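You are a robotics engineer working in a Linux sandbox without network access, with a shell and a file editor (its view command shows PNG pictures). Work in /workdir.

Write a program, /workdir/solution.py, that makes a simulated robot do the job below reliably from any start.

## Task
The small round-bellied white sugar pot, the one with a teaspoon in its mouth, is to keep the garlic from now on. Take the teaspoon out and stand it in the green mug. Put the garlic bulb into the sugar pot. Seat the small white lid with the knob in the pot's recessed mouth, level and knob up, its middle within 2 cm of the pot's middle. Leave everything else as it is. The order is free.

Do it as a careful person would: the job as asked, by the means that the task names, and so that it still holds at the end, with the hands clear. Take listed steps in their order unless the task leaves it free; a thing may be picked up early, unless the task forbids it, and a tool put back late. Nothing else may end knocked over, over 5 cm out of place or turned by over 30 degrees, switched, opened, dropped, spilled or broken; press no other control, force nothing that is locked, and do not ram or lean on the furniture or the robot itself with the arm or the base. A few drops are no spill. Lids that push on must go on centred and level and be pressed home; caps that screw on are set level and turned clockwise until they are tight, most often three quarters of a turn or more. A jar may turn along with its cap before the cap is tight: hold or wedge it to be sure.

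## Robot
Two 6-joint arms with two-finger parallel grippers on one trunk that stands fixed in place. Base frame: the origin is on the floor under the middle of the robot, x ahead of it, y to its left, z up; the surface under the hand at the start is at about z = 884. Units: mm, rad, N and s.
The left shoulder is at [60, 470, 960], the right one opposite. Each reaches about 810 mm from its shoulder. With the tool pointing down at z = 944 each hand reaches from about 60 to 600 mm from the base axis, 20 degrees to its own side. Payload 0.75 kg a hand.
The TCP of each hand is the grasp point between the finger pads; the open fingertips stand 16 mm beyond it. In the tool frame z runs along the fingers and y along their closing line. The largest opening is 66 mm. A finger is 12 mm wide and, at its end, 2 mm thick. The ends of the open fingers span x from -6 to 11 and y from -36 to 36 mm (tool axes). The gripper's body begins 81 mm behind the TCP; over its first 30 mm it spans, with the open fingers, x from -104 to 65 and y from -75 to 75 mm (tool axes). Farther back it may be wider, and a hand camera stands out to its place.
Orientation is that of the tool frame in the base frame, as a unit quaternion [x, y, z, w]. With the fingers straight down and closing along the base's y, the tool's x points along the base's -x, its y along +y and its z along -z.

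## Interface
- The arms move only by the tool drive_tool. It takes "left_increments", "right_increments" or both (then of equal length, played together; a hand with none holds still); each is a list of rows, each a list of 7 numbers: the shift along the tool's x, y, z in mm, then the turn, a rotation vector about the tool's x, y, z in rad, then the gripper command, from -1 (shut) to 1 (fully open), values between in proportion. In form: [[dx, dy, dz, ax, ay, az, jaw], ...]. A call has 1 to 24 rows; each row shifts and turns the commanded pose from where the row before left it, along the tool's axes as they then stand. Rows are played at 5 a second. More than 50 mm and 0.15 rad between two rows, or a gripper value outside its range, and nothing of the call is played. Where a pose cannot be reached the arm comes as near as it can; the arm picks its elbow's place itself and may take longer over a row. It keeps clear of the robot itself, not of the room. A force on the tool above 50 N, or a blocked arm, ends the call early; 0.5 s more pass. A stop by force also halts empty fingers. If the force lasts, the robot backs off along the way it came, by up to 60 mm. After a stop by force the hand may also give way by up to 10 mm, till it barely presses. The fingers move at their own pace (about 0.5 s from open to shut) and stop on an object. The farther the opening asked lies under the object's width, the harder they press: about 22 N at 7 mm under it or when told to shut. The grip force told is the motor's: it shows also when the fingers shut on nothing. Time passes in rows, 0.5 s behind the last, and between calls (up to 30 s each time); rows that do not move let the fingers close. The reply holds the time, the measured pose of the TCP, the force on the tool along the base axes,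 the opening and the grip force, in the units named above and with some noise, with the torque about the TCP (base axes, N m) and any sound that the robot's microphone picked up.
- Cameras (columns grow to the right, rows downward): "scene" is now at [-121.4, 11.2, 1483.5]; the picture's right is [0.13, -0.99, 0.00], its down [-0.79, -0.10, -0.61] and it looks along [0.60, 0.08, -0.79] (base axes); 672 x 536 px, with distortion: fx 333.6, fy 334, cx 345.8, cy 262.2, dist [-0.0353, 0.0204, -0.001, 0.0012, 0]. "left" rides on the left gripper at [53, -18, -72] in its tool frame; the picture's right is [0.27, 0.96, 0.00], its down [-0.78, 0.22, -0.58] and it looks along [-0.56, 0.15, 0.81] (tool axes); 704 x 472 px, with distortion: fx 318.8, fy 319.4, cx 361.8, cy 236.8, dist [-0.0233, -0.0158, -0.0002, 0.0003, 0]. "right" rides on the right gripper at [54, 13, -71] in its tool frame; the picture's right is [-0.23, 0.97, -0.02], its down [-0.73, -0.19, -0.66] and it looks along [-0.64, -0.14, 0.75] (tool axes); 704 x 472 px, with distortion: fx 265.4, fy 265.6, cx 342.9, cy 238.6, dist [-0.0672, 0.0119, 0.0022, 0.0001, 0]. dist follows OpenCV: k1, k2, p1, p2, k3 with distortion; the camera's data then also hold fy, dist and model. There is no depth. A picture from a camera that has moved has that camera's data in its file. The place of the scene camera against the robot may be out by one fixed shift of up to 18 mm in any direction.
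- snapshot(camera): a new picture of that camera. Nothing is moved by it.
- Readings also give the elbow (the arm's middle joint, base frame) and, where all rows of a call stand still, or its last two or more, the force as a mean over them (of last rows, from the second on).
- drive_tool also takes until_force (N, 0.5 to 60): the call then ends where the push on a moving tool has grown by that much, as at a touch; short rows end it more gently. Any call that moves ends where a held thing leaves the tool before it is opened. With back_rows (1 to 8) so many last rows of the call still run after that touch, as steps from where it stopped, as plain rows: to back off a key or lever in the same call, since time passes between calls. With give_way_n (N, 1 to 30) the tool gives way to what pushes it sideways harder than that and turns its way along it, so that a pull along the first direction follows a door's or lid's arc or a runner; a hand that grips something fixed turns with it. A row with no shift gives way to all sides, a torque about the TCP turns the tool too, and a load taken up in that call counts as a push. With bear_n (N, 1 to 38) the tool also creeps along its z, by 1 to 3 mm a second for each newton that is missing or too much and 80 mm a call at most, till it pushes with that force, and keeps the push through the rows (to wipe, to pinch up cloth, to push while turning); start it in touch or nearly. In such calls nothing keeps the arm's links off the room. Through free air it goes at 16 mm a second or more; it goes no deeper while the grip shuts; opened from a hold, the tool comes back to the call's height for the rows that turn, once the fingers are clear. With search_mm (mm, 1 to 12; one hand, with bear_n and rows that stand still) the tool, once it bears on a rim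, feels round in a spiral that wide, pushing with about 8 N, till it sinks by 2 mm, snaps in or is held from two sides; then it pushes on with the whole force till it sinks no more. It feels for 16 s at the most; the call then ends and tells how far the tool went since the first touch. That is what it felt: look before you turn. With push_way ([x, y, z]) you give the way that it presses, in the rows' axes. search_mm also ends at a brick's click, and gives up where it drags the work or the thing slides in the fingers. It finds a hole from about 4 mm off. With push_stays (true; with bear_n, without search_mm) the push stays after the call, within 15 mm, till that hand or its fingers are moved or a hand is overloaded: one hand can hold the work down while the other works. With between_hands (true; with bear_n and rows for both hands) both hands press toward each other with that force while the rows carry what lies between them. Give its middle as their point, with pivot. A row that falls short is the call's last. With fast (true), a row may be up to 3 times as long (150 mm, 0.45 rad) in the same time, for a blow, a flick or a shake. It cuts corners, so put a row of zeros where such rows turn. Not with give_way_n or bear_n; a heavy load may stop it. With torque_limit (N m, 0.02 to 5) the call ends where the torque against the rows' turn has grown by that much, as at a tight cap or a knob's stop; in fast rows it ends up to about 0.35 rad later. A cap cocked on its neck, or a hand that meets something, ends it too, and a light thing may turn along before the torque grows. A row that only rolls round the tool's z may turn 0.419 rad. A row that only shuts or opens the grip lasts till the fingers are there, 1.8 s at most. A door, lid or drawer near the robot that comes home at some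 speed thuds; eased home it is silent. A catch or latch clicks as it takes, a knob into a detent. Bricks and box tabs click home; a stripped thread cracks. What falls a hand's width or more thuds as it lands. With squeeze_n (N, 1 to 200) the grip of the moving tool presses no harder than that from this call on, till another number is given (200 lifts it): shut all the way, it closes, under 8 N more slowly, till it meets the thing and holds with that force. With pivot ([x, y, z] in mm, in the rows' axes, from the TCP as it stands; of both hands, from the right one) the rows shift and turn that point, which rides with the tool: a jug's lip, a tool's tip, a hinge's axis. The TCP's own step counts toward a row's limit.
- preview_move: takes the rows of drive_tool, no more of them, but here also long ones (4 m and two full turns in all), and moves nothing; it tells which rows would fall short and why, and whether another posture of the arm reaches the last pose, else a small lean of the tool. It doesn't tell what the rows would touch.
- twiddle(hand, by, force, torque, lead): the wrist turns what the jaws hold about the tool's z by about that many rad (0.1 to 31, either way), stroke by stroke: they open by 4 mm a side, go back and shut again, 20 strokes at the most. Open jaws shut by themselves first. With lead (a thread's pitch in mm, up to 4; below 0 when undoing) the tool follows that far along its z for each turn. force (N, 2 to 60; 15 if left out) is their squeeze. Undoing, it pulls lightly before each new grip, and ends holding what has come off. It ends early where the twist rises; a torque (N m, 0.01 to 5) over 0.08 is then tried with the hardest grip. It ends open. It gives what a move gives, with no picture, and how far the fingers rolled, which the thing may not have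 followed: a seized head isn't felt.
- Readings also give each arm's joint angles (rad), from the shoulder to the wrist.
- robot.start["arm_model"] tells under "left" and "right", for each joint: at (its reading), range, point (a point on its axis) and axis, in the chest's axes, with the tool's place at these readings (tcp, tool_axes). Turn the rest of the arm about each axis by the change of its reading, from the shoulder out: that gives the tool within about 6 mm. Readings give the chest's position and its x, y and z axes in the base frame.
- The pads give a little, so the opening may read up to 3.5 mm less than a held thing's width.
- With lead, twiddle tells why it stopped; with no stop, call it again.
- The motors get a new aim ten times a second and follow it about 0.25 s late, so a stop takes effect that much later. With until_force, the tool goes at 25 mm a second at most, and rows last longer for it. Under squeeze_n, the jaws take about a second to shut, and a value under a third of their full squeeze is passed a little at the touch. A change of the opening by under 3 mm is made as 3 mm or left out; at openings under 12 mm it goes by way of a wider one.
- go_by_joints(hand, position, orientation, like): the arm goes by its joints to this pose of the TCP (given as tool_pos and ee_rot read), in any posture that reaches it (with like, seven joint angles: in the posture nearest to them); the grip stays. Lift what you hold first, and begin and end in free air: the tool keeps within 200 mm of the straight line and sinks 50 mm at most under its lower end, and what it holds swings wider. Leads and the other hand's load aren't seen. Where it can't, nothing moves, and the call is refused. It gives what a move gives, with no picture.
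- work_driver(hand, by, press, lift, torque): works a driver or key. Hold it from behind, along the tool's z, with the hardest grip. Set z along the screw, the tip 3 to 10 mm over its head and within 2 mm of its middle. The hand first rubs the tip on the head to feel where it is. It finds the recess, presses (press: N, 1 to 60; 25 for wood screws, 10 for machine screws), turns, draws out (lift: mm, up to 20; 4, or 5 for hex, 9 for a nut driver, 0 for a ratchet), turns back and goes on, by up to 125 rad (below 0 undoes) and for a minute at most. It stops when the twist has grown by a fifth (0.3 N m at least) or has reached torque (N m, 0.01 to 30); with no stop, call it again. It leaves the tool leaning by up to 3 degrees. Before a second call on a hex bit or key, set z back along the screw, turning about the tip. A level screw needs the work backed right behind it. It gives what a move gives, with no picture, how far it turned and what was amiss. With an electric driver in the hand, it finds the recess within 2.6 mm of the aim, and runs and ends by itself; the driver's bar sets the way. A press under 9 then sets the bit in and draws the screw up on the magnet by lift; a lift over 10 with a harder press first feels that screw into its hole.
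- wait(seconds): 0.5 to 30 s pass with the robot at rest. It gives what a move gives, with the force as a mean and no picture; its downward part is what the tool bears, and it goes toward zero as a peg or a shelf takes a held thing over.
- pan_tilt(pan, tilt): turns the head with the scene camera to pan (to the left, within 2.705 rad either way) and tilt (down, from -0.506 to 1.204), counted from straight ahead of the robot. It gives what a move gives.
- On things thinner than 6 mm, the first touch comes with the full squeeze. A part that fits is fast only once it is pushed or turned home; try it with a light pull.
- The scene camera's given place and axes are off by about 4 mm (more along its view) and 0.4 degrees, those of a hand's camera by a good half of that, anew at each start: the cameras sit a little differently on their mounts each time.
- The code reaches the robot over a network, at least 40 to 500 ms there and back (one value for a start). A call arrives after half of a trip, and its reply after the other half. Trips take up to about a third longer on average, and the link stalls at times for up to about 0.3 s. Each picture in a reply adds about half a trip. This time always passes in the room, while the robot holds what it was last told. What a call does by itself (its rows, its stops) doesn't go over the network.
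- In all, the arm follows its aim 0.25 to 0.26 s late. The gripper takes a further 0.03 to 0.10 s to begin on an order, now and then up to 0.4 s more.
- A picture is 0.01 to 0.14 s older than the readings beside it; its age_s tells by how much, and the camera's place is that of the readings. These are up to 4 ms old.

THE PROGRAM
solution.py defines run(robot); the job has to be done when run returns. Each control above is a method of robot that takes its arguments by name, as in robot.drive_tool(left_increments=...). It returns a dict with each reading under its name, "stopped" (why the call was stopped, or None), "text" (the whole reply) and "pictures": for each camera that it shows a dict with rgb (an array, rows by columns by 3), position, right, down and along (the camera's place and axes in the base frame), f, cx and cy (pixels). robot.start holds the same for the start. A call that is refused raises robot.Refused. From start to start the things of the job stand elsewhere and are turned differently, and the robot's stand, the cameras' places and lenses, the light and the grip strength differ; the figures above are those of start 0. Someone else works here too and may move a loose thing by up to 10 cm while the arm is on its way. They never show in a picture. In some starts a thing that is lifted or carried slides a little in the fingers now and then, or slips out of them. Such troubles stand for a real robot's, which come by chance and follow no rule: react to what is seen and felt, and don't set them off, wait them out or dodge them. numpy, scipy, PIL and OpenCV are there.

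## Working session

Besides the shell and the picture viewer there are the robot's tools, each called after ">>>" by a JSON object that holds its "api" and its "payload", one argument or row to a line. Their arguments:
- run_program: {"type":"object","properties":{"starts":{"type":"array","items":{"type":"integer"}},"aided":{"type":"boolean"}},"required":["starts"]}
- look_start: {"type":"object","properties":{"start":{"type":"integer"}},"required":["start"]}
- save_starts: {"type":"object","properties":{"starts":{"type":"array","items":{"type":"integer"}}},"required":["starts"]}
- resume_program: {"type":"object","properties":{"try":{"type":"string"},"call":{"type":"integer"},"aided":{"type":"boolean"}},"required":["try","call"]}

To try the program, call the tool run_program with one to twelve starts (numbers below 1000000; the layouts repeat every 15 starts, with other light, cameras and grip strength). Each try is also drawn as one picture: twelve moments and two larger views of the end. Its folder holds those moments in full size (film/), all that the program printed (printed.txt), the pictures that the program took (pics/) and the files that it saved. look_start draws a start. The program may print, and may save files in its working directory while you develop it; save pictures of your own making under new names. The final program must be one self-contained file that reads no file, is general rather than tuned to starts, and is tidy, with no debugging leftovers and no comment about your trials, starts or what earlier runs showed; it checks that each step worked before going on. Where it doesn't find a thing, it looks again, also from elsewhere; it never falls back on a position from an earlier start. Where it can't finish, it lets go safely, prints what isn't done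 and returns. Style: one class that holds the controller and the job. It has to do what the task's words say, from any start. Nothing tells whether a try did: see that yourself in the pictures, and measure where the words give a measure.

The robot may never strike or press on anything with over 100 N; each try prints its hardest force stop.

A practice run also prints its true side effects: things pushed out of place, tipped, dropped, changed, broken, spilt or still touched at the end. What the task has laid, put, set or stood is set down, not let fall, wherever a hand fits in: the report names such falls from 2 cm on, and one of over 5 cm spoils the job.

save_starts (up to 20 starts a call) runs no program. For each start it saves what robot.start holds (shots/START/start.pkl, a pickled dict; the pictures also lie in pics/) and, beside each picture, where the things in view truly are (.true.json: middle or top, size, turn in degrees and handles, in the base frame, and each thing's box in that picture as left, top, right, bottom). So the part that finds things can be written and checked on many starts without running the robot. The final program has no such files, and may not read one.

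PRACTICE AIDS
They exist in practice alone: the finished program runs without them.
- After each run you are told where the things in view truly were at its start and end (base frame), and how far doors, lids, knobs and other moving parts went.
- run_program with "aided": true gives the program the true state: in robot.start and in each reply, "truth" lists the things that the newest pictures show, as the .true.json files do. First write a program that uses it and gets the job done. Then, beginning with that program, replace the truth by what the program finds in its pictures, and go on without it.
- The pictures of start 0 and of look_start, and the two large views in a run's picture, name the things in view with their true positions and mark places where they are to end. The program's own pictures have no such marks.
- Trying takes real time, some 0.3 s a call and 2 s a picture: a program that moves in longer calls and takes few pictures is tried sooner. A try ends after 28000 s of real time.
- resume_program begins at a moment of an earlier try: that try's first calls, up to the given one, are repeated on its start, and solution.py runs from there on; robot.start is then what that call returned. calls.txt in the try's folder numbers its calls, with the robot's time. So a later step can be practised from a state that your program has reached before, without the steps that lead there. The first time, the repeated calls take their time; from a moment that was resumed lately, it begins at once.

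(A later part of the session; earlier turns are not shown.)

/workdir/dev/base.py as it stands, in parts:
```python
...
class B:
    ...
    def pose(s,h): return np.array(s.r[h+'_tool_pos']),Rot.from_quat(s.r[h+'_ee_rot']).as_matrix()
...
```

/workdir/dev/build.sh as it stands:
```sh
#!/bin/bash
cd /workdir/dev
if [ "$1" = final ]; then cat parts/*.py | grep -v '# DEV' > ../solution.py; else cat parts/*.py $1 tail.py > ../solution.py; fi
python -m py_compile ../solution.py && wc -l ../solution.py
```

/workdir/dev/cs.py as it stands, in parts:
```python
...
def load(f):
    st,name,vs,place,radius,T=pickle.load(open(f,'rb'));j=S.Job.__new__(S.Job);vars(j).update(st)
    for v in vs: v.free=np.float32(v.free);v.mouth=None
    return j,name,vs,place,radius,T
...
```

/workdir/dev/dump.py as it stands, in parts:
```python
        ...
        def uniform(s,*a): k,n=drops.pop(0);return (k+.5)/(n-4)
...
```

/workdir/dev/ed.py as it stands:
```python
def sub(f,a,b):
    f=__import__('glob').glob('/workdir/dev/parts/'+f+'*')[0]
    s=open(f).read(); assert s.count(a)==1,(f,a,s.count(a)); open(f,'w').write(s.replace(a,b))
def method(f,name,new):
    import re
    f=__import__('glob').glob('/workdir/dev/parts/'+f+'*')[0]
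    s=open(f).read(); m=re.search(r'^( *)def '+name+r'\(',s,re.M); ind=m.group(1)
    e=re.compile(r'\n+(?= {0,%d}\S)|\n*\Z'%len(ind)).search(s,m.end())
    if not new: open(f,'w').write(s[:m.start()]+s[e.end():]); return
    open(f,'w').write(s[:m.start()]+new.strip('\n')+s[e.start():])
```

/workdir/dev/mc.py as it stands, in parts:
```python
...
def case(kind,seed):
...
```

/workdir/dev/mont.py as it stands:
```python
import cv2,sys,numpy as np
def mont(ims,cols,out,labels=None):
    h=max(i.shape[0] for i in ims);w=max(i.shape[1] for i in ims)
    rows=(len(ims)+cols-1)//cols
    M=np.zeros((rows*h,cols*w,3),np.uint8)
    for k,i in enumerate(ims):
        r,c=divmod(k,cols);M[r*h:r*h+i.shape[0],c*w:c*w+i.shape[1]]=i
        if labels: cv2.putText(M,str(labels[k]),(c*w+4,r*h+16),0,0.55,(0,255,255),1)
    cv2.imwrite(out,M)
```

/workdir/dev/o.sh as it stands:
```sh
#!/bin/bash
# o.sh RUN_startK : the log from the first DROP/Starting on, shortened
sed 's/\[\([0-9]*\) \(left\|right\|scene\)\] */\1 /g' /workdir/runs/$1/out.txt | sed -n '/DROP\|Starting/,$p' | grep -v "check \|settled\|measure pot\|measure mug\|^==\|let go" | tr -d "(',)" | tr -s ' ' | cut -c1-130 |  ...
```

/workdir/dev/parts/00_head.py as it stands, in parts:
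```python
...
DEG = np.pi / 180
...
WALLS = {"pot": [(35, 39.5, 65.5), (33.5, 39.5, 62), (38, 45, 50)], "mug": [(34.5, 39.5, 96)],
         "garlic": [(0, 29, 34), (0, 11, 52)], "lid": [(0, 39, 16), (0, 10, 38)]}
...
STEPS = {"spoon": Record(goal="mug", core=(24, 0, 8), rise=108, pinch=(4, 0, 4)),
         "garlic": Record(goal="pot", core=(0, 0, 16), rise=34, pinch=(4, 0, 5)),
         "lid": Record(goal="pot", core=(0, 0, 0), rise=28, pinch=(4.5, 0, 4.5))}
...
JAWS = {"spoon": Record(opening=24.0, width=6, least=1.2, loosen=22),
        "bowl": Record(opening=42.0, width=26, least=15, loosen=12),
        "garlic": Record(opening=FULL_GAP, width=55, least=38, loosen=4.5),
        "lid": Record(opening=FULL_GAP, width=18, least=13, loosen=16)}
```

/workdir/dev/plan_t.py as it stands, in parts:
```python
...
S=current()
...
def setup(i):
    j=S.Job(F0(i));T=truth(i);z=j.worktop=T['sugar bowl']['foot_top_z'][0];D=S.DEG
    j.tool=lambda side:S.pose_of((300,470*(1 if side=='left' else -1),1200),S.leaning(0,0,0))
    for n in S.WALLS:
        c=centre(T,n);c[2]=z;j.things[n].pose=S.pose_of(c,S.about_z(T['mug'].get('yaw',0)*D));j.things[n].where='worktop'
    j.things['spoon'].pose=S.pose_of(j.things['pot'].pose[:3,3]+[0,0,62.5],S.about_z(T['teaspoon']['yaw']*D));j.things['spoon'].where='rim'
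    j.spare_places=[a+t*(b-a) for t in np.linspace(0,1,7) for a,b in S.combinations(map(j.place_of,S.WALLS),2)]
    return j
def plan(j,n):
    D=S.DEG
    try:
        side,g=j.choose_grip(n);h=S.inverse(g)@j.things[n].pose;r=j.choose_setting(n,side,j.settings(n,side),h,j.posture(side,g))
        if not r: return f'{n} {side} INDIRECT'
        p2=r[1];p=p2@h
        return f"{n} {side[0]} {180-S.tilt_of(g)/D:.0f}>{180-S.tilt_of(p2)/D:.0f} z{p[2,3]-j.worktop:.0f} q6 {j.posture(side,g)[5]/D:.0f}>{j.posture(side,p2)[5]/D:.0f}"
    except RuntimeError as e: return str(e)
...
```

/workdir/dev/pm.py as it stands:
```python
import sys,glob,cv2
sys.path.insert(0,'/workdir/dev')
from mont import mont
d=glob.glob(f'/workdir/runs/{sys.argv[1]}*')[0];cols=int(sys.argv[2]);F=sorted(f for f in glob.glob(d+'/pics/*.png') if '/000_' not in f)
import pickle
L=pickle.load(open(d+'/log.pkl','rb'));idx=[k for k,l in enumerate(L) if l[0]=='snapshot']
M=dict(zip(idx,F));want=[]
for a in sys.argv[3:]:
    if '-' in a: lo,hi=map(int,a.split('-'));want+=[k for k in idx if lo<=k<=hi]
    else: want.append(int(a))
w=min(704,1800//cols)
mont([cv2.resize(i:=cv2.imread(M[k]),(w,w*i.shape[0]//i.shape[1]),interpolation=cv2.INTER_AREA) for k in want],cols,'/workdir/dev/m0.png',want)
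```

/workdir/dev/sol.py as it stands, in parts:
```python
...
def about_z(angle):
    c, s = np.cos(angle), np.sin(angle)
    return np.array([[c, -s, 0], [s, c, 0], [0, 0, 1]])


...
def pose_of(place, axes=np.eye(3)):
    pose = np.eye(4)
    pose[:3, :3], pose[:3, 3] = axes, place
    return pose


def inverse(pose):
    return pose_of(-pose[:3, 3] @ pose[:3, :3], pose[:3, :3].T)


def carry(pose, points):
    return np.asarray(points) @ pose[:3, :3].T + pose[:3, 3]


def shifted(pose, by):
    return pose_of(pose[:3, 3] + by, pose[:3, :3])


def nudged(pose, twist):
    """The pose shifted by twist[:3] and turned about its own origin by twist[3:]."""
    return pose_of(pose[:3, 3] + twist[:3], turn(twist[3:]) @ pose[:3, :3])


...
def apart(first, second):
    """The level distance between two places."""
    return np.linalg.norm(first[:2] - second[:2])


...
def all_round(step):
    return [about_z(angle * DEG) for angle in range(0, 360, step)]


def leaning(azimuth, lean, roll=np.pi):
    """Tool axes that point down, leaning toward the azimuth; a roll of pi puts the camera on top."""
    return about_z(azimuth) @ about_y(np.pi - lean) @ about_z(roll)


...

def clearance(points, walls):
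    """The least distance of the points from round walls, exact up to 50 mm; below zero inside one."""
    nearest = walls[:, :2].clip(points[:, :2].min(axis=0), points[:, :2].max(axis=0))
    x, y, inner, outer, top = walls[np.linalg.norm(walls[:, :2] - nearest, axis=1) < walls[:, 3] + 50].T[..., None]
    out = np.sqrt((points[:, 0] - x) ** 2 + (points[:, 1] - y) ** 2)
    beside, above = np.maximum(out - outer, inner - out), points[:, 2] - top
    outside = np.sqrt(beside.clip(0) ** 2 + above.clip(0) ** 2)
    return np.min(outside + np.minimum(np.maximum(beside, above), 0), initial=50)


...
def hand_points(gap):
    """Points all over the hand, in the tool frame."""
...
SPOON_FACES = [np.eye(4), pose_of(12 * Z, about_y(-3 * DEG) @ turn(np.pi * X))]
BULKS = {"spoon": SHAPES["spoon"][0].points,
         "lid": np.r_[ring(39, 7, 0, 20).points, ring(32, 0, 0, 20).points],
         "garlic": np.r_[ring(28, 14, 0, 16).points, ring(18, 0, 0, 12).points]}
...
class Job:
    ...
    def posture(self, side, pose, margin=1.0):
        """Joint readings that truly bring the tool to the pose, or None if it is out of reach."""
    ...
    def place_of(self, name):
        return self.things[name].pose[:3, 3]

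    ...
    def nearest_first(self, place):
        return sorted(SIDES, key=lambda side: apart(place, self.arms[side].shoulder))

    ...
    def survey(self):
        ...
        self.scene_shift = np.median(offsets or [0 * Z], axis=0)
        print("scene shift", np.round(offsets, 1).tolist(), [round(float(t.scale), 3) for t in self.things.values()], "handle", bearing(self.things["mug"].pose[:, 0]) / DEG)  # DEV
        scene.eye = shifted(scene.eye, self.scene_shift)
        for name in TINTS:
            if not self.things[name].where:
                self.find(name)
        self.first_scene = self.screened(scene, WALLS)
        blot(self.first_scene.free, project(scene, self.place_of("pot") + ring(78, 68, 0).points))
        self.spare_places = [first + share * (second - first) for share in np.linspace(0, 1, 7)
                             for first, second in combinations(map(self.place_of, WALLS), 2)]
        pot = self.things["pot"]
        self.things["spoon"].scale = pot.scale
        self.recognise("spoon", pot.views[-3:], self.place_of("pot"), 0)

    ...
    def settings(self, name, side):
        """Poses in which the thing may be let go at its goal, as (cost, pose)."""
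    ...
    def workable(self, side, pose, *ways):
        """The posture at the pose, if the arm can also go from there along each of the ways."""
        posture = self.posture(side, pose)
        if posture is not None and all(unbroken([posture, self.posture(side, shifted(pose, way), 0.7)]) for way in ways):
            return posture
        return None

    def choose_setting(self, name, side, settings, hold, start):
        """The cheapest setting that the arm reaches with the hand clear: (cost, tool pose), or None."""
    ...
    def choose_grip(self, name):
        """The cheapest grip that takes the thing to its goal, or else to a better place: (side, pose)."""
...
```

>>> {"api": "run_program", "payload": {
  "starts": [31,32,33,36,37,39,40,42],
  "aided": true
}}

```text
start 31: the program ran to its end; ended at 452 s after 212 calls; force stops 0; side effects: none; picture: runs/021_start31/film.png
truly, at the start (base frame, mm): teaspoon middle [432.0, -47.0, 999.0], turned -71.0 degrees; mug top [516.0, 261.0, 933.0], turned 32.0 degrees; garlic bulb middle [410.0, 176.0, 953.0], turned 111.0 degrees; sugar bowl middle [432.0, -47.0, 960.0], turned -71.0 degrees; sugar bowl lid middle [527.0, -179.0, 945.0], turned -130.0 degrees; mug middle [532.0, 271.0, 975.0], turned 32.0 degrees; kitchen scale tare button middle [623.0, -498.0, 951.0], slid to -0.0 (shut 0.0, open 2.0); dial middle [612.0, -248.0, 975.0], turned to 0.0 degrees (shut 0.0, open 355.0); kitchen timer middle [612.0, -248.0, 944.0], turned -36.0 degrees
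truly, at the end (base frame, mm): teaspoon middle [529.0, 251.0, 996.0], turned 143.0 degrees; mug top [516.0, 261.0, 933.0], turned 32.0 degrees; garlic bulb middle [423.0, -38.0, 961.0], turned 101.0 degrees; sugar bowl middle [423.0, -38.0, 960.0], turned -67.0 degrees; sugar bowl lid middle [422.0, -37.0, 1005.0], turned -103.0 degrees; mug middle [532.0, 271.0, 975.0], turned 32.0 degrees; kitchen scale tare button middle [623.0, -498.0, 951.0], slid to -0.0 (shut 0.0, open 2.0); left hot plate heat dial middle [677.0, 480.0, 971.0], turned to 210.0 degrees (shut 210.0, open 0.0); dial middle [612.0, -248.0, 975.0], turned to 0.0 degrees (shut 0.0, open 355.0); hot plate plug middle [652.0, 749.0, 1111.0], turned 2.0 degrees
truly, parts that move: kitchen scale tare button slides from 0 (shut) to 2 (open) mm: -0 at the start, -0 to -0 on the way, -0 at the end; dial turns from 0 (shut) to 355 (open) degrees: 0 at the start, 0 to 0 on the way, 0 at the end; right hot plate heat dial turns from 210 (shut) to 0 (open) degrees: 210 at the start, 210 to 210 on the way, 210 at the end; left hot plate heat dial turns from 210 (shut) to 0 (open) degrees: 210 at the start, 210 to 210 on the way, 210 at the end; left unit top drawer slides from 0 (shut) to 389 (open) mm: 0 at the start, 0 to 0 on the way, 0 at the end
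cpu 55

start 32: the program ran to its end; ended at 527 s after 164 calls; force stops 0; side effects: sugar bowl was pushed out of place; picture: runs/021_start32/film.png
truly, at the start (base frame, mm): teaspoon middle [483.0, -42.0, 997.0], turned -102.0 degrees; mug top [605.0, 85.0, 932.0], turned 59.0 degrees; garlic bulb middle [500.0, 75.0, 951.0], turned 117.0 degrees; sugar bowl middle [483.0, -42.0, 958.0], turned -102.0 degrees; sugar bowl lid middle [529.0, -262.0, 943.0], turned -57.0 degrees; mug middle [615.0, 100.0, 973.0], turned 59.0 degrees
truly, at the end (base frame, mm): teaspoon middle [567.0, -140.0, 930.0], turned 10.0 degrees; mug top [605.0, 85.0, 932.0], turned 59.0 degrees; garlic bulb middle [500.0, 75.0, 951.0], turned 117.0 degrees; sugar bowl middle [541.0, -74.0, 958.0], turned -50.0 degrees; sugar bowl lid middle [529.0, -262.0, 943.0], turned -57.0 degrees; kitchen scale tare button middle [619.0, -583.0, 949.0], slid to -0.0 (shut 0.0, open 2.0)
truly, parts that move: dial turns from 0 (shut) to 355 (open) degrees: 0 at the start, 0 to 0 on the way, 0 at the end; right hot plate heat dial turns from 210 (shut) to 0 (open) degrees: 210 at the start, 210 to 210 on the way, 210 at the end; kitchen scale tare button slides from 0 (shut) to 2 (open) mm: -0 at the start, -0 to -0 on the way, -0 at the end; left hot plate heat dial turns from 210 (shut) to 0 (open) degrees: 210 at the start, 210 to 210 on the way, 210 at the end; left unit top drawer slides from 0 (shut) to 389 (open) mm: 0 at the start, 0 to 0 on the way, 0 at the end
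cpu 174

start 33: the program ran to its end; ended at 430 s after 198 calls; force stops 0; side effects: none; picture: runs/021_start33/film.png
truly, at the start (base frame, mm): teaspoon middle [485.0, -78.0, 988.0], turned -76.0 degrees; mug top [561.0, 194.0, 924.0], turned 159.0 degrees; garlic bulb middle [493.0, 90.0, 943.0], turned -43.0 degrees; sugar bowl middle [485.0, -78.0, 950.0], turned -76.0 degrees; sugar bowl lid middle [464.0, -249.0, 935.0], turned 54.0 degrees; mug middle [545.0, 200.0, 965.0], turned 159.0 degrees
truly, at the end (base frame, mm): teaspoon middle [569.0, 190.0, 981.0], turned 153.0 degrees; mug top [561.0, 194.0, 924.0], turned 159.0 degrees; garlic bulb middle [488.0, -81.0, 951.0], turned -60.0 degrees; sugar bowl middle [486.0, -77.0, 950.0], turned -76.0 degrees; sugar bowl lid middle [486.0, -77.0, 994.0], turned 72.0 degrees; mug middle [545.0, 200.0, 965.0], turned 159.0 degrees; kitchen scale tare button middle [661.0, -532.0, 941.0], slid to -0.0 (shut 0.0, open 2.0)
truly, parts that move: dial turns from 0 (shut) to 355 (open) degrees: 0 at the start, 0 to 0 on the way, 0 at the end; kitchen scale tare button slides from 0 (shut) to 2 (open) mm: -0 at the start, -0 to -0 on the way, -0 at the end; right hot plate heat dial turns from 210 (shut) to 0 (open) degrees: 210 at the start, 210 to 210 on the way, 210 at the end; left hot plate heat dial turns from 210 (shut) to 0 (open) degrees: 210 at the start, 210 to 210 on the way, 210 at the end; left unit top drawer slides from 0 (shut) to 380 (open) mm: 66.7 at the start, 66.7 to 66.7 on the way, 66.7 at the end
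cpu 54

start 36: the program ran to its end; ended at 399 s after 223 calls; force stops 0; side effects: none; picture: runs/021_start36/film.png
truly, at the start (base frame, mm): teaspoon middle [436.0, -30.0, 955.0], turned -85.0 degrees; garlic bulb middle [347.0, 216.0, 911.0], turned 177.0 degrees; sugar bowl middle [436.0, -30.0, 918.0], turned -85.0 degrees; sugar bowl lid middle [429.0, -313.0, 904.0], turned 149.0 degrees; mug middle [458.0, 167.0, 932.0], turned 95.0 degrees; dial middle [627.0, -240.0, 933.0], turned to 0.0 degrees (shut 0.0, open 355.0)
truly, at the end (base frame, mm): teaspoon middle [463.0, 158.0, 949.0], turned -121.0 degrees; mug top [459.0, 150.0, 893.0], turned 94.0 degrees; garlic bulb middle [435.0, -23.0, 919.0], turned 161.0 degrees; sugar bowl middle [436.0, -23.0, 918.0], turned -86.0 degrees; sugar bowl lid middle [436.0, -23.0, 961.0], turned 169.0 degrees; kitchen scale tare button middle [596.0, -465.0, 910.0], slid to -0.0 (shut 0.0, open 1.0); mug middle [457.0, 168.0, 932.0], turned 94.0 degrees; hot plate plug middle [653.0, 711.0, 1062.0], turned 0.0 degrees; left hot plate heat dial middle [668.0, 454.0, 928.0], turned to 210.0 degrees (shut 210.0, open 0.0)
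truly, parts that move: dial turns from 0 (shut) to 355 (open) degrees: 0 at the start, 0 to 0 on the way, 0 at the end; right hot plate heat dial turns from 210 (shut) to 0 (open) degrees: 210 at the start, 210 to 210 on the way, 210 at the end; left hot plate heat dial turns from 210 (shut) to 0 (open) degrees: 210 at the start, 210 to 210 on the way, 210 at the end; kitchen scale tare button slides from 0 (shut) to 1 (open) mm: -0 at the start, -0 to -0 on the way, -0 at the end; left unit top drawer slides from 0 (shut) to 371 (open) mm: 0 at the start, 0 to 0 on the way, 0 at the end; left unit second drawer slides from 0 (shut) to 371 (open) mm: 0 at the start, 0 to 0 on the way, 0 at the end
cpu 60

start 37: the program ran to its end; ended at 1099 s after 241 calls; force stops 0; side effects: teaspoon was dropped, not set down; picture: runs/021_start37/film.png
truly, at the start (base frame, mm): teaspoon middle [461.0, 50.0, 954.0], turned -83.0 degrees; mug top [519.0, 265.0, 892.0], turned -107.0 degrees; garlic bulb middle [394.0, 229.0, 910.0], turned -63.0 degrees; sugar bowl middle [461.0, 49.0, 917.0], turned -83.0 degrees; sugar bowl lid middle [425.0, -77.0, 903.0], turned -176.0 degrees; mug middle [514.0, 248.0, 932.0], turned -107.0 degrees; kitchen scale tare button middle [620.0, -404.0, 909.0], slid to -0.0 (shut 0.0, open 1.0)
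truly, at the end (base frame, mm): teaspoon middle [459.0, 5.0, 940.0], turned -104.0 degrees; mug top [519.0, 265.0, 892.0], turned -107.0 degrees; garlic bulb middle [394.0, 229.0, 910.0], turned -63.0 degrees; sugar bowl middle [461.0, 49.0, 917.0], turned -83.0 degrees; sugar bowl lid middle [424.0, -81.0, 903.0], turned -177.0 degrees; mug middle [514.0, 248.0, 932.0], turned -107.0 degrees; kitchen scale tare button middle [620.0, -404.0, 909.0], slid to -0.0 (shut 0.0, open 1.0)
truly, parts that move: kitchen scale tare button slides from 0 (shut) to 1 (open) mm: -0 at the start, -0 to -0 on the way, -0 at the end; dial turns from 0 (shut) to 355 (open) degrees: 0 at the start, 0 to 0 on the way, 0 at the end; right hot plate heat dial turns from 210 (shut) to 0 (open) degrees: 210 at the start, 210 to 210 on the way, 210 at the end; left hot plate heat dial turns from 210 (shut) to 0 (open) degrees: 210 at the start, 210 to 210 on the way, 210 at the end; left unit top drawer slides from 0 (shut) to 370 (open) mm: 45.8 at the start, 45.8 to 45.8 on the way, 45.8 at the end
cpu 624

start 39: the program ran to its end; ended at 959 s after 387 calls; force stops 0; side effects: sugar bowl tipped; sugar bowl was pushed out of place; picture: runs/021_start39/film.png
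truly, at the start (base frame, mm): teaspoon middle [472.0, -16.0, 973.0], turned -84.0 degrees; mug top [542.0, 199.0, 910.0], turned -11.0 degrees; garlic bulb middle [444.0, 147.0, 928.0], turned -178.0 degrees; sugar bowl middle [472.0, -16.0, 935.0], turned -84.0 degrees; sugar bowl lid middle [491.0, -192.0, 921.0], turned 123.0 degrees; mug middle [559.0, 195.0, 950.0], turned -11.0 degrees; dial middle [609.0, -224.0, 950.0], turned to 0.0 degrees (shut 0.0, open 355.0); kitchen timer middle [609.0, -224.0, 920.0], turned -91.0 degrees
truly, at the end (base frame, mm): teaspoon middle [549.0, 194.0, 967.0], turned 133.0 degrees; mug top [542.0, 199.0, 910.0], turned -11.0 degrees; garlic bulb middle [449.0, 119.0, 928.0], turned -178.0 degrees; sugar bowl middle [574.0, -160.0, 944.0], turned -34.0 degrees; sugar bowl lid middle [491.0, -192.0, 921.0], turned 123.0 degrees; kitchen scale tare button middle [627.0, -461.0, 927.0], slid to -0.0 (shut 0.0, open 2.0); mug middle [559.0, 195.0, 950.0], turned -11.0 degrees
truly, parts that move: dial turns from 0 (shut) to 355 (open) degrees: 0 at the start, 0 to 0 on the way, 0 at the end; kitchen scale tare button slides from 0 (shut) to 2 (open) mm: -0 at the start, -0 to -0 on the way, -0 at the end; right hot plate heat dial turns from 210 (shut) to 0 (open) degrees: 210 at the start, 210 to 210 on the way, 210 at the end; left hot plate heat dial turns from 210 (shut) to 0 (open) degrees: 210 at the start, 210 to 210 on the way, 210 at the end; left unit top drawer slides from 0 (shut) to 380 (open) mm: 63.8 at the start, 63.8 to 63.8 on the way, 63.8 at the end
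cpu 147

start 40: the program ran to its end; ended at 488 s after 242 calls; force stops 0; side effects: none; picture: runs/021_start40/film.png
truly, at the start (base frame, mm): teaspoon middle [421.0, 31.0, 971.0], turned -86.0 degrees; mug top [531.0, 242.0, 908.0], turned 156.0 degrees; garlic bulb middle [324.0, 147.0, 926.0], turned 0.0 degrees; sugar bowl middle [421.0, 30.0, 933.0], turned -86.0 degrees; sugar bowl lid middle [508.0, -124.0, 919.0], turned 179.0 degrees; mug middle [514.0, 250.0, 948.0], turned 156.0 degrees; dial middle [589.0, -180.0, 948.0], turned to 0.0 degrees (shut 0.0, open 355.0); kitchen timer middle [589.0, -180.0, 918.0], turned -49.0 degrees
truly, at the end (base frame, mm): teaspoon middle [535.0, 235.0, 965.0], turned 125.0 degrees; mug top [531.0, 242.0, 908.0], turned 156.0 degrees; garlic bulb middle [419.0, 33.0, 934.0], turned -1.0 degrees; sugar bowl middle [420.0, 31.0, 933.0], turned -86.0 degrees; sugar bowl lid middle [420.0, 31.0, 978.0], turned -174.0 degrees; mug middle [514.0, 250.0, 948.0], turned 156.0 degrees; left hot plate heat dial middle [621.0, 538.0, 944.0], turned to 210.0 degrees (shut 210.0, open 0.0); kitchen scale tare button middle [626.0, -406.0, 925.0], slid to -0.0 (shut 0.0, open 2.0); right hot plate heat dial middle [641.0, 309.0, 944.0], turned to 210.0 degrees (shut 210.0, open 0.0)
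truly, parts that move: dial turns from 0 (shut) to 355 (open) degrees: 0 at the start, 0 to 0 on the way, 0 at the end; right hot plate heat dial turns from 210 (shut) to 0 (open) degrees: 210 at the start, 210 to 210 on the way, 210 at the end; kitchen scale tare button slides from 0 (shut) to 2 (open) mm: -0 at the start, -0 to -0 on the way, -0 at the end; left hot plate heat dial turns from 210 (shut) to 0 (open) degrees: 210 at the start, 210 to 210 on the way, 210 at the end; left unit top drawer slides from 0 (shut) to 380 (open) mm: 0 at the start, 0 to 0 on the way, 0 at the end
cpu 85

start 42: the program ran to its end; ended at 771 s after 421 calls; force stops 0; side effects: none; picture: runs/021_start42/film.png
truly, at the start (base frame, mm): teaspoon middle [507.0, 11.0, 1005.0], turned -69.0 degrees; mug top [555.0, 174.0, 940.0], turned 31.0 degrees; garlic bulb middle [434.0, 239.0, 959.0], turned 136.0 degrees; sugar bowl middle [507.0, 11.0, 966.0], turned -69.0 degrees; sugar bowl lid middle [579.0, -242.0, 951.0], turned -23.0 degrees; mug middle [570.0, 183.0, 981.0], turned 31.0 degrees
truly, at the end (base frame, mm): teaspoon middle [544.0, -114.0, 940.0], turned -122.0 degrees; mug top [555.0, 174.0, 940.0], turned 31.0 degrees; garlic bulb middle [434.0, 239.0, 959.0], turned 136.0 degrees; sugar bowl middle [507.0, 11.0, 966.0], turned -69.0 degrees; sugar bowl lid middle [579.0, -242.0, 951.0], turned -23.0 degrees
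truly, parts that move: dial turns from 0 (shut) to 355 (open) degrees: 0 at the start, 0 to 0 on the way, 0 at the end; right hot plate heat dial turns from 210 (shut) to 0 (open) degrees: 210 at the start, 210 to 210 on the way, 210 at the end; left hot plate heat dial turns from 210 (shut) to 0 (open) degrees: 210 at the start, 210 to 210 on the way, 210 at the end; kitchen scale tare button slides from 0 (shut) to 2 (open) mm: -0 at the start, -0 to -0 on the way, -0 at the end; left unit top drawer slides from 0 (shut) to 388 (open) mm: 67.9 at the start, 67.9 to 67.9 on the way, 67.9 at the end
cpu 190
```

```bash
cd /workdir; for s in 32:14 39:22 42:30 37:5; do echo "#### $s"; dev/o.sh 021_start${s%:*} | head -${s#*:} | cut -c1-110; done
```

```text
#### 32:14
DROP spoon 11 26 [545.96 36.63 133.07] pot [480.75 -39.78] gap 0.0
 recognise spoon [worktop 0.0 pot 0.64 rim 0.32 mug 0.18] [504.89 -18.42 50.06] tilt 45.3
truth array[503. -24. 56.99] 45 -129.0 call 74
 grip right lean 41 at -37.0 [ 42.34 38.26 51.36 13. 51.9 -12.68]
77 measure spoon right [508.59 -15.63 975.06] [3.7 2.79] 0.76
80 measure spoon right [506.53 -16.57 975.06] [-2.18 -1.03] 0.57
 gap 0.0
86 hold 0.48 [-16.74 -0.15 18.48 0.35 -40.03 1.91] 0.0
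 hold 0.56 [-17.53 10.22 23.28 -81.09 -35.64 -37.16] 0.0
Starting over with the spoon: this grip cannot bring the spoon to the mug
 recognise pot [worktop 0.83] [538.73 -71.55 0.01] tilt 0.0
 recognise spoon [worktop 0.34 pot 0.29 rim 0.32] [ 565.06 -140.28 13.35] tilt 173.8
 recognise spoon [worktop 0.39 pot 0.28 rim 0.46] [567. -75.04 59.06] tilt 7.7
truth array[ 567. -140. 4.99] 155 10.0 call 119
#### 39:22
DROP spoon 9 22 [506.06 67.9 123.31] pot [473.98 -22.36] gap 0.0
71 73 75 recognise spoon [worktop 0.14 pot 0.69 rim 0.3 mug 0.23] [497.85 -2.32 49.61] tilt 45.9
truth array[490. 0. 55.72] 44 -139.0 call 75
 grip left lean 56 at -46.0 [ 57.3 47.09 47.13 -53.79 71.34 -78.52]
77 measure spoon left [495.5 -2.93 952.88] [-2.35 -0.61] 0.69
80 measure spoon left [501.59 -1.16 952.87] [4.03 1.16] 0.42
Starting over with the spoon: the spoon is not where it was
 recognise spoon [worktop 0.14 pot 0.72 rim 0.44] [495.69 -1.99 50.81] tilt 45.4
truth array[490. 0. 55.72] 44 -139.0 call 93
 grip right lean 40 at -46.0 [44.77 40.48 50.01 9.89 48.18 3.77]
95 measure spoon right [495.35 -2.23 954.08] [-0.34 -0.24] 0.68
98 measure spoon right [495.63 -2.24 953.63] [-0.01 -0.16] 0.72
 gap 6.9
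Starting over with the spoon: this grip cannot bring the spoon to the mug
 recognise spoon [worktop 0.52 pot 0.16 rim 0.16] [ 479.64 -107.7 -0.85] tilt 2.2
truth array[ 480. -101. 6.72] 5 2.0 call 125
 grip right lean 33 at -16.0 [ 50.66 25.62 87.61 -29.85 47.43 -106.87]
128 measure spoon right [ 481.63 -108.16 902.43] [ 1.99 -0.46] 0.69
131 measure spoon right [ 480.73 -107.79 902.18] [ 0.35 -0.22] 0.61
 gap 5.6
Starting over with the spoon: this grip cannot bring the spoon to the mug
 recognise spoon [worktop 0.61 pot 0.15 rim 0.16] [ 482.85 -112.16 -0.13] tilt 6.4
#### 42:30
DROP spoon 3 24 [503.4 22.87 112.65] pot [503.31 11.47] gap 0.0
 recognise spoon [worktop 0.19 pot 0.3 rim 0.28] [480.48 58.62 68.96] tilt 70.2
 recognise spoon [worktop 0.52 pot 0.29 rim 0.36] [557.07 -21.53 -0.16] tilt 3.1
truth array[565. -26. 6.38] 18 -96.0 call 85
 grip right lean 39 at 16.0 [ 32.04 50.27 39.27 32.25 65.64 -64.68]
87 measure spoon right [557.23 -21.37 933.47] [0.17 0.16] 0.25
Starting over with the spoon: the spoon is not where it was
 recognise spoon [worktop 0.52 pot 0.38 rim 0.32] [561.99 -20.95 12.39] tilt 172.1
truth array[565. -26. 6.38] 18 -96.0 call 98
 grip right lean 28 at 48.0 [ 33.15 47.82 39.71 19.03 70.2 -54.22]
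100 measure spoon right [562.87 -19.38 946.01] [0.88 1.58] 0.53
103 measure spoon right [562.19 -22.15 946.81] [ 0.22 -1.02] 0.44
 gap 27.8
Starting over with the spoon: this grip cannot bring the spoon to the mug
122 124 126 recognise spoon [worktop 0.65] [ 537.51 -115.2 0.22] tilt 6.2
truth array[ 541. -116. 6.38] 18 -118.0 call 126
 grip right lean 28 at -0.0 [ 33.29 32.55 67.3 11.4 54.02 -32.58]
128 measure spoon right [ 538.13 -115.2 933.84] [ 0.63 -0. ] 0.69
131 measure spoon right [ 538.31 -115.53 933.68] [ 0.32 -0.22] 0.57
 gap 5.2
Starting over with the spoon: this grip cannot bring the spoon to the mug
157 159 161 recognise spoon [worktop 0.59] [ 539.08 -115.05 -0.61] tilt 1.3
truth array[ 543. -116. 6.38] 5 -120.0 call 161
 grip right lean 25 at -0.0 [ 31.45 36.25 60.47 16.14 61.74 -30.97]
163 measure spoon right [ 539.14 -114.81 933.02] [0.05 0.24] 0.82
166 measure spoon right [ 539.28 -114.89 932.69] [ 0.26 -0.03] 0.59
 gap 5.5
Starting over with the spoon: this grip cannot bring the spoon to the mug
192 194 196 recognise spoon [worktop 0.65] [ 539.26 -113.53 -0.3 ] tilt 3.7
truth array[ 543. -114. 6.38] 18 -120.0 call 196
#### 37:5
DROP spoon 3 21 [446.79 48.56 139.7 ] pot [460.05 41.63] gap 0.0
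 recognise spoon [worktop 0.07 pot 0.17 rim 0.35] [435.02 25.08 60.58] tilt 4.3
 recognise spoon [worktop 0.07 pot 0.28 rim 0.31] [461.17 67.56 58.52] tilt 17.2
88 lead spoon [434.79 -23.44 892.62]
 recognise spoon [worktop 0.01 pot 0.3 rim 0.33] [466.98 34.89 64.68] tilt 17.0
```

```bash
cd /workdir; dev/o.sh 021_start39 | tail -n +23 | grep -v "measure\|^ gap" | cut -c1-110 | tail -32 | head -26
```

```text
truth array[ 483. -106. 6.72] 18 0.0 call 160
 grip right lean 34 at -26.0 [ 50.17 22.44 92.99 -30.03 41.73 -101.87]
Starting over with the spoon: this grip cannot bring the spoon to the mug
 recognise spoon [worktop 0.67 pot 0.23 rim 0.24] [461.4 56.24 -1.2 ] tilt 0.7
truth array[458. 63. 6.72] 0 21.0 call 195
 grip left lean 36 at -46.0 [ 61.43 40.74 62.7 -35.62 78.52 -87.3 ]
213 hold 0.53 [-2.32 -0.44 -1.22 2.67 1.24 -0.3 ] 7.3
 set lean 37 z 70.0722250615969
 recognise spoon [worktop 0.03 mug 0.74] [550.24 190.24 70.27] tilt 135.1
 grip left lean 30 at -0.0 [ 41.92 15.42 102.19 -12.17 36.51 -156.31]
Starting over with the garlic: the pot is not where it was
267 lead pot [ 589.77 -174.05 933.28]
269 271 273 recognise pot [worktop 0.24] [ 571.77 -164.04 0.01] tilt 0.0
277 279 281 recognise pot [worktop 0.26] [ 573.25 -171.11 0. ] tilt 0.0
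283 lead pot [ 597.77 -178.05 933.28]
285 287 289 recognise pot [worktop 0.26] [ 572.01 -164.67 -0. ] tilt 0.0
293 295 297 recognise pot [worktop 0.22] [ 573.65 -170.14 0.01] tilt 0.0
299 lead pot [ 601.77 -178.05 933.28]
301 303 305 recognise pot [worktop 0.27] [ 572.53 -166.36 -0.01] tilt 0.0
309 311 313 recognise pot [worktop 0.21] [ 574.85 -174.96 -0. ] tilt 0.0
316 318 320 recognise pot [worktop 0.18] [ 596.68 -232.15 -0.02] tilt 0.0
324 326 328 recognise pot [worktop 0.22] [ 601.84 -312.01 0. ] tilt 0.0
331 333 335 recognise pot [worktop 0.23] [ 574.23 -163.55 0.01] tilt 0.0
339 341 343 recognise pot [worktop 0.27] [ 575.1 -169.99 0.01] tilt 0.0
345 347 349 recognise pot [worktop 0.09] [599.68 -72.87 0. ] tilt 0.0
352 354 356 recognise pot [worktop 0.05] [449.02 78.51 0. ] tilt 0.0
```

```bash
cd /workdir; cat > dev/tr.py <<'E'
# tr.py RUN name : when the truth of a thing changes
import sys,glob,pickle,numpy as np
L=pickle.load(open(glob.glob(f'/workdir/runs/{sys.argv[1]}*')[0]+'/log.pkl','rb'));last=None;lk=0
for k,l in enumerate(L):
    for t in l[2].get('truth',[]):
        if t['name']==sys.argv[2] and 'centre' in t:
            c=np.array(t['centre'])
            if last is None or np.linalg.norm(c-last)>3: print(lk,'->',k,c,t.get('tilt'));last=c
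            lk=k
E
python dev/tr.py 021_start39 "sugar bowl"; sed -n '/== garlic/,/lead pot/p' runs/021_start39/out.txt | head -20 | cut -c1-130; python dev/pm.py 021_start39 3 228-262
```

```text
0 -> 0 [472. -16. 935.] 0
104 -> 105 [ 574. -160.  944.] 59
== garlic 574.8
[234 scene]   check mug 0.58 0.58 [4. 8.]
  check pot 0.0 0.04 [-108.  -60.]
  check lid 0.78 0.78 [-4. -8.]
  check garlic 0.61 0.65 [-12.   4.]
  grip left lean 30 at -0.0 [  41.92   15.42  102.19  -12.17   36.51 -156.31]
[237 left]   measure garlic left [448.86 140.69 903.29] [0.37 0.06] 0.66
[239 left]   measure garlic left [448.2  139.51 903.29] [-0.42 -1.09] 0.6
  settled 3 [-0.25 -0.38  0.48]
  gap 54.5
[248 right]   measure pot right [587.31 -24.93 903.28] [113.54  -2.88] 0.19
Starting over with the garlic: the pot is not where it was
== garlic 610.8
  settled 3 [ 0.21  0.15 -0.61]
  settled 2 [ 0.52 -0.03  0.89]
[266 scene]   check mug 0.59 0.58 [4. 8.]
  check pot 0.0 0.04 [-108.  -60.]
  check lid 0.78 0.78 [-4. -8.]
[267 scene]   lead pot [ 589.77 -174.05  933.28]
```

View /workdir/dev/m0.png

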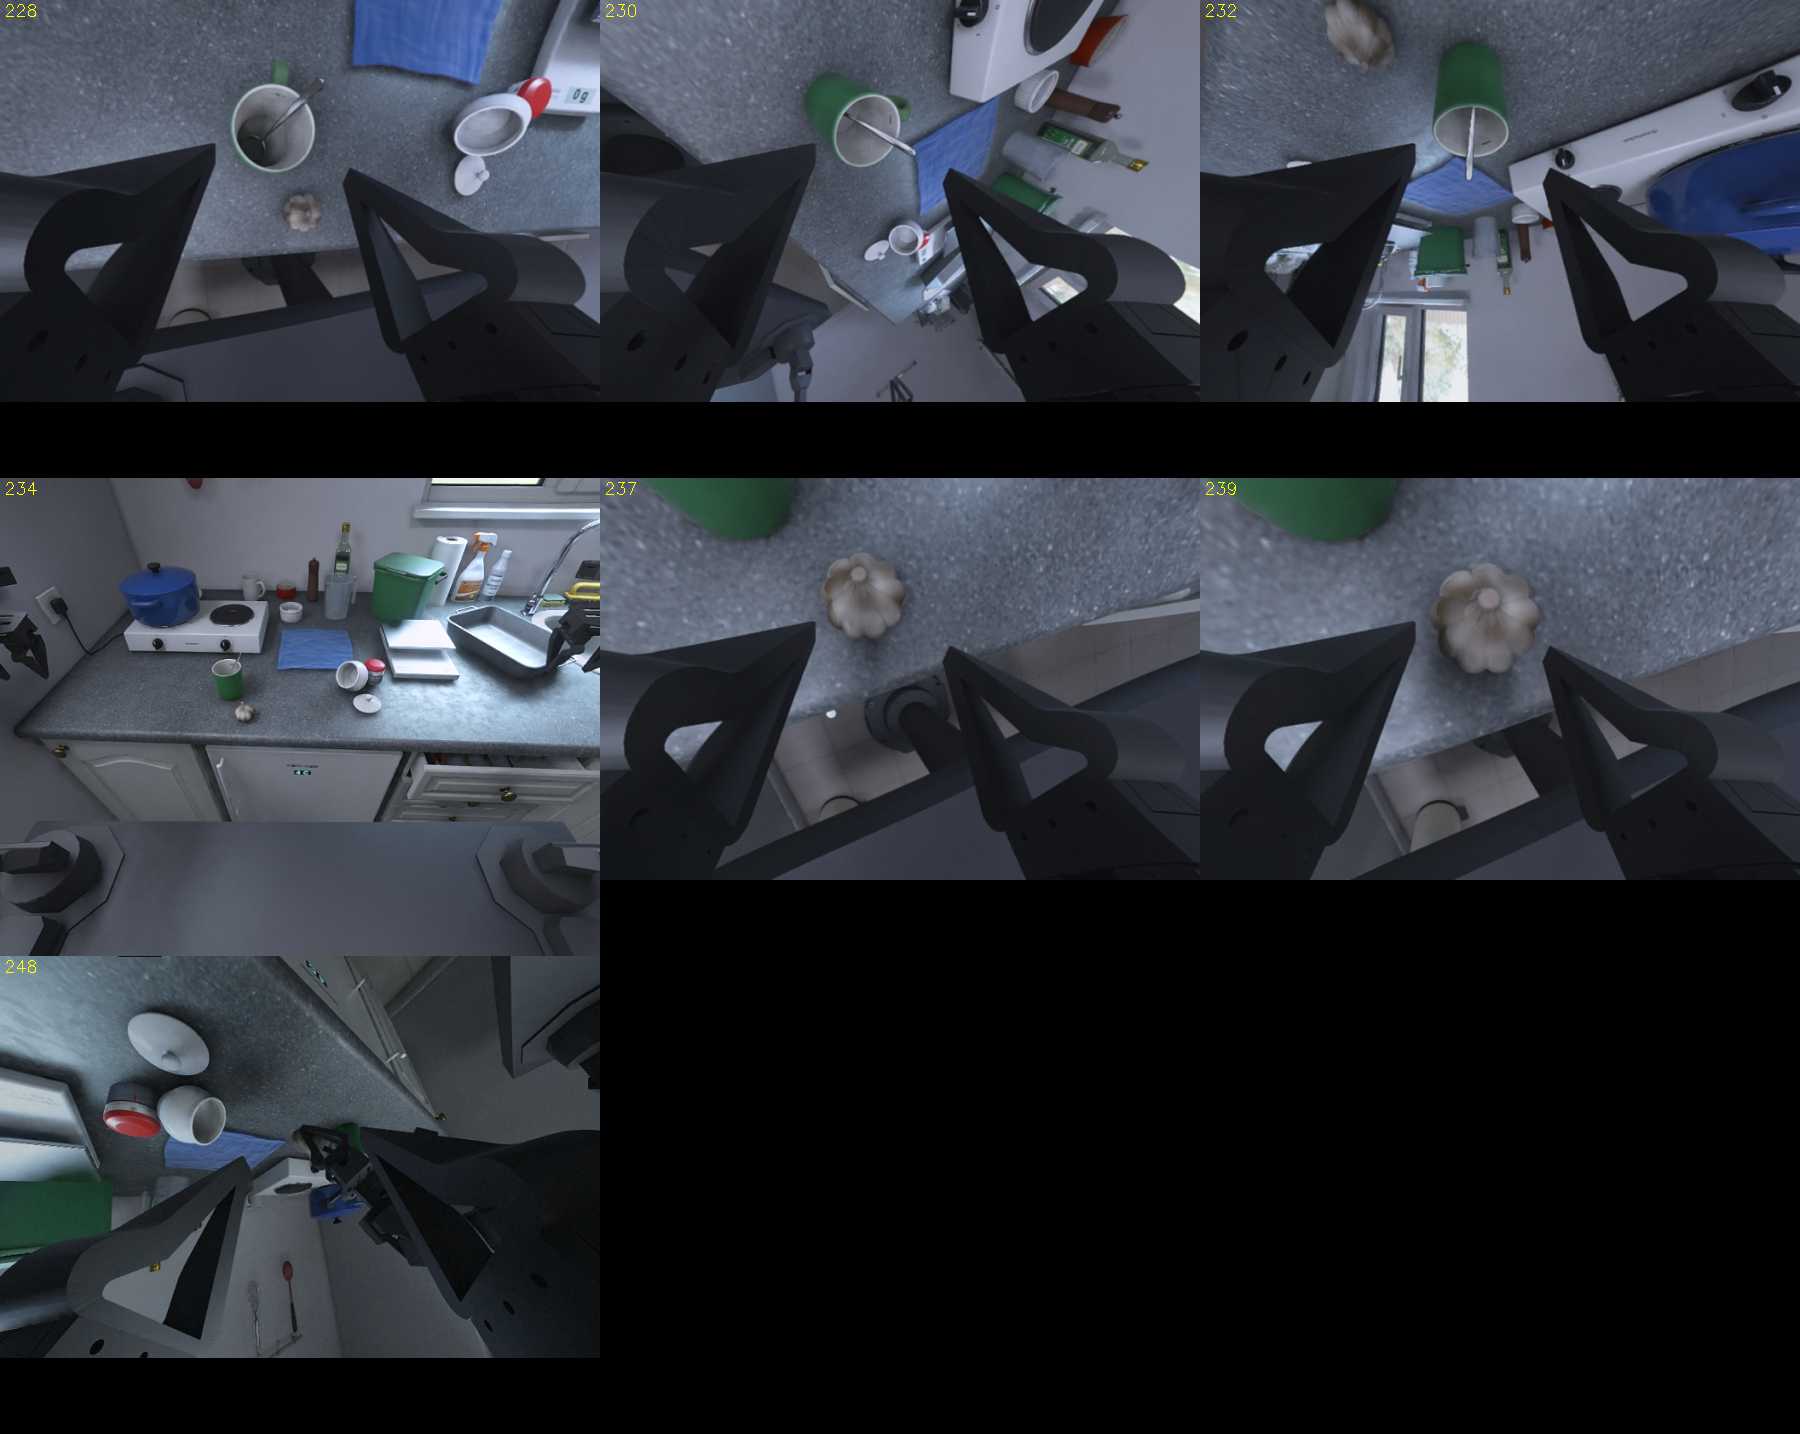

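```bash
cd /workdir; python - <<'E'
import pickle,numpy as np
from scipy.spatial.transform import Rotation as R
np.set_printoptions(precision=2,suppress=True,linewidth=170)
for run,a,b in(('021_start39',98,108),('021_start32',80,90)):
  L=pickle.load(open(f'runs/{run}/log.pkl','rb'))
  for k in range(a,b):
    n,kw,r=L[k];T={t['name']:t for t in r.get('truth',[]) if 'centre' in t}
    if 'right_tool_pos' in r: print(k,[(x[0],len(v)) for x,v in kw.items()],np.int_(r['right_tool_pos']),R.from_quat(r['right_ee_rot']).as_matrix()[:,2],r['right_finger_gap'],[(np.int_(T[x]['centre']).tolist(),T[x]['tilt']) for x in('teaspoon','sugar bowl') if x in T],T.get('teaspoon',{}).get('foot_top_z'))
E
```

```text
99 [('r', 3)] [ 518   21 1004] [ 0.37  0.57 -0.73] 24.1 [([490, 0, 959], 44), ([472, -15, 935], 0)] [905.0, 1013.0]
100 [('r', 1)] [ 520   22 1004] [ 0.37  0.57 -0.73] 24.1 [([490, 0, 959], 44), ([472, -15, 935], 0)] [905.0, 1013.0]
101 [('r', 1)] [519  22 998] [ 0.37  0.57 -0.73] 24.1 [([490, 0, 959], 44), ([472, -15, 935], 0)] [905.0, 1013.0]
102 [('r', 1)] [519  21 998] [ 0.37  0.56 -0.74] 24.1 [([490, 0, 959], 44), ([472, -15, 935], 0)] [905.0, 1013.0]
103 [('r', 5)] [519  21 997] [ 0.37  0.56 -0.74] 6.9 [([490, 0, 959], 44), ([472, -15, 935], 0)] [905.0, 1013.0]
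104 [('r', 10)] [ 517   21 1066] [ 0.36  0.57 -0.74] 6.6 [([494, 6, 1012], 64), ([471, -16, 935], 0)] [945.0, 1078.0]
105 [('r', 24)] [457 -99 942] [ 0.01  0.15 -0.99] 6.3 [([512, -114, 951], 8), ([574, -160, 944], 59)] [935.0, 967.0]
106 [('r', 4)] [ 428 -104  943] [ 0.06  0.06 -1.  ] 6.3 [([485, -104, 956], 11), ([574, -160, 944], 59)] [936.0, 976.0]
107 [('r', 2)] [ 429 -103  936] [ 0.06  0.07 -1.  ] 6.3 [([485, -103, 950], 11), ([574, -160, 944], 59)] [929.0, 970.0]
81 [('r', 4)] [ 522    0 1015] [ 0.27  0.63 -0.73] 24.1 [([503, -24, 982], 45), ([485, -42, 958], 0)] [926.0, 1038.0]
82 [('r', 1)] [ 522    0 1012] [ 0.27  0.63 -0.73] 24.1 [([503, -24, 982], 45), ([485, -42, 958], 0)] [926.0, 1038.0]
83 [('r', 1)] [ 523   -2 1010] [ 0.27  0.63 -0.73] 24.1 [([503, -24, 982], 45), ([485, -42, 958], 0)] [926.0, 1038.0]
84 [('r', 5)] [ 522   -2 1008] [ 0.26  0.63 -0.73] 0.0 [([506, -30, 985], 88), ([494, -50, 958], 0)] [926.0, 1043.0]
85 [('r', 11)] [ 522   -1 1076] [ 0.26  0.63 -0.73] 0.0 [([505, -14, 1028], 86), ([495, -42, 958], 0)] [955.0, 1101.0]
87 [('r', 24)] [ 499 -134  995] [ 0.52  0.35 -0.78] 0.0 [([554, -138, 996], 119), ([527, -88, 966], 24)] [975.0, 1017.0]
88 [('r', 3)] [ 513 -146  995] [ 0.55  0.36 -0.76] 0.0 [([568, -142, 1001], 113), ([533, -96, 966], 23)] [984.0, 1019.0]
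89 [('r', 3)] [ 516 -147  968] [ 0.54  0.34 -0.77] 0.0 [([570, -142, 972], 113), ([541, -74, 958], 0)] [953.0, 991.0]
```

```bash
cd /workdir/dev; python - <<'E'
from ed import *
method('60','way_out','''
    def way_out(self, name):
        """The lift that frees a thing from where it lies; a spoon in the pot must clear it even if it droops."""
        thing = self.things[name]
        if (name, thing.where) == ("spoon", "pot"):
            return 80 * Z - 35 * thing.pose[:3, 0]
        return 22 * Z
''')
method('60','spare_settings','''
    def spare_settings(self, name, side):
        """Poses in which the thing may be laid on free worktop, best where it is easy to take on, as (cost, pose)."""
        walls, taker = self.walls(side, name)[1:], self.nearest_first(self.place_of(STEPS[name].goal))[0]
        faces, heights = (SPOON_FACES, (3, 12)) if name == "spoon" else ([np.eye(4)], (3,))
        for place, axes in product(self.spare_places, all_round(20)):
            room = clearance(carry(pose_of(place, axes), BULKS[name]), walls)
            grip = pose_of(place - 46 * axes[:, 0] + 12 * Z, axes @ leaning(0, 35 * DEG))
            handy = name != "spoon" or (self.workable(taker, grip, -65 * grip[:3, 2], 22 * Z) is not None
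                                        and clearance(carry(grip, hand_points(JAWS[name].opening)), walls) > 12)
            cost = abs(place[1] - 40) / 5 + (50 - room) + 120 * (not handy)
            for face, height in product(faces, heights) if room > 12 else ():
                yield cost + 2 * height, pose_of(place + height * Z, axes) @ face
''')
E
cat > mc3.py <<'E'
# full chains: grips until a direct one
from mc import *
for kind in sys.argv[2:]:
    res=[];t0=time.time()
    for seed in range(int(sys.argv[1])):
        j,n,a=case(kind,seed);t=j.things[n];r='L'
        for k in range(4):
            try: side,g=j.choose_grip(n)
            except RuntimeError: r='N%d'%k;break
            h=S.inverse(g)@t.pose;q=j.posture(side,g)
            if j.choose_setting(n,side,j.settings(n,side),h,q): r=str(k);break
            t.pose=j.choose_setting(n,side,j.spare_settings(n,side),h,q)[1]@h;t.where='worktop';t.pose[2,3]=j.worktop+(12 if t.pose[2,2]<0 else 0)
        res.append(r)
    print(kind,*res,round(time.time()-t0),flush=True)
E
./build.sh x3.py; (timeout 570 python mc3.py 30 flat > mc1.txt 2>&1 & sleep 2; timeout 570 python mc3.py 30 pot rim > mc2.txt 2>&1; wait); cat mc1.txt mc2.txt
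```

```text
1528 ../solution.py
flat 0 1 N0 0 0 N0 1 0 1 N0 1 1 N0 2 2 1 0 N0 0 1 0 0 1 0 0 1 0 N0 1 0 39
pot 0 0 0 2 0 0 0 0 0 0 0 0 0 0 0 0 1 N0 0 0 0 0 0 0 0 0 0 0 0 0 36
rim 0 0 L L 0 0 0 0 1 0 0 0 0 1 0 0 0 L L 0 0 0 0 0 0 0 0 0 0 0 48
```

```bash
cd /workdir/dev; python - <<'E'
from ed import *
sub('50','''        self.spare_places = [first + share * (second - first) for share in np.linspace(0, 1, 7)
                             for first, second in combinations(map(self.place_of, WALLS), 2)]
''','''        self.spare_places = places_among(np.array([self.place_of(name) for name in WALLS]))
''')
sub('10','''def clearance(points''','''def places_among(places):
    """Places between these, and in a row along their front."""
    between = [a + share * (b - a) for a, b in combinations(places, 2) for share in np.linspace(0, 1, 7)[1:-1]]
    (x, right, z), (_, left, _) = places.min(axis=0), places.max(axis=0)
    return np.array([*places, *between, *((x + 25, y, z) for y in np.arange(right, left + 130, 35))])


def clearance(points''')
E
sed -i 's/^    j.spare_places=.*/    j.spare_places=S.places_among(np.array([j.place_of(n) for n in S.WALLS]))/' plan_t.py
./build.sh x3.py; (timeout 570 python mc3.py 30 flat > mc1.txt 2>&1 & sleep 2; timeout 570 python mc3.py 30 pot rim > mc2.txt 2>&1; wait); cat mc1.txt mc2.txt
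cat > mc4.py <<'E'
# the regular case with small errors of place, and with a thing moved by up to 100 mm
from mc import *
for moved in sys.argv[1:]:
  out=[]
  for seed in range(60):
    rng=np.random.default_rng(seed);j=setup(seed%15);off=np.r_[rng.normal(0,5,2),0]
    for t in j.things.values(): t.pose=S.shifted(t.pose,off)
    j.things['spoon'].pose=S.nudged(j.things['spoon'].pose,rng.normal(0,[1,1,1,.04,.04,.04]))
    for a in j.arms.values(): a.flaws=rng.normal(0,S.FLAW_SPREAD)
    d=np.zeros(3)
    while moved!='none':
        d=S.about_z(rng.uniform(0,6.3))[:,0]*rng.uniform(50,100);c=j.place_of(moved)+d
        if all(S.apart(c,j.place_of(o))>S.WALLS[o][-1][1]+S.WALLS[moved][0][1]+40 for o in S.WALLS if o!=moved): j.things[moved].pose=S.shifted(j.things[moved].pose,d);break
    if moved=='pot': j.things['spoon'].pose=S.shifted(j.things['spoon'].pose,d)
    for n in S.STEPS:
        r=plan(j,n);j.things[n].where=None;j.things[n].pose=None
        if 'IND' in r or 'no grip' in r: out.append(f"{seed%15}{n[0]}{'I' if 'IND' in r else 'N'}")
  print(moved,*sorted(out),flush=True)
E
(timeout 400 python mc4.py none lid garlic > mc1.txt 2>&1 & sleep 2; timeout 400 python mc4.py mug pot > mc2.txt 2>&1; wait); cat mc1.txt mc2.txt
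```

```text
1534 ../solution.py
flat 0 1 N0 0 0 N0 1 0 1 N0 1 1 N0 1 1 1 0 N0 0 1 0 0 1 0 0 1 0 N0 1 0 35
pot 0 0 0 2 0 0 0 0 0 0 0 0 0 0 0 0 1 N0 0 0 0 0 0 0 0 0 0 0 0 0 34
rim 0 0 1 L 0 0 0 0 1 0 0 0 0 1 0 0 0 1 L 0 0 0 0 0 0 0 0 0 0 0 40
none
lid
garlic
mug
pot
```

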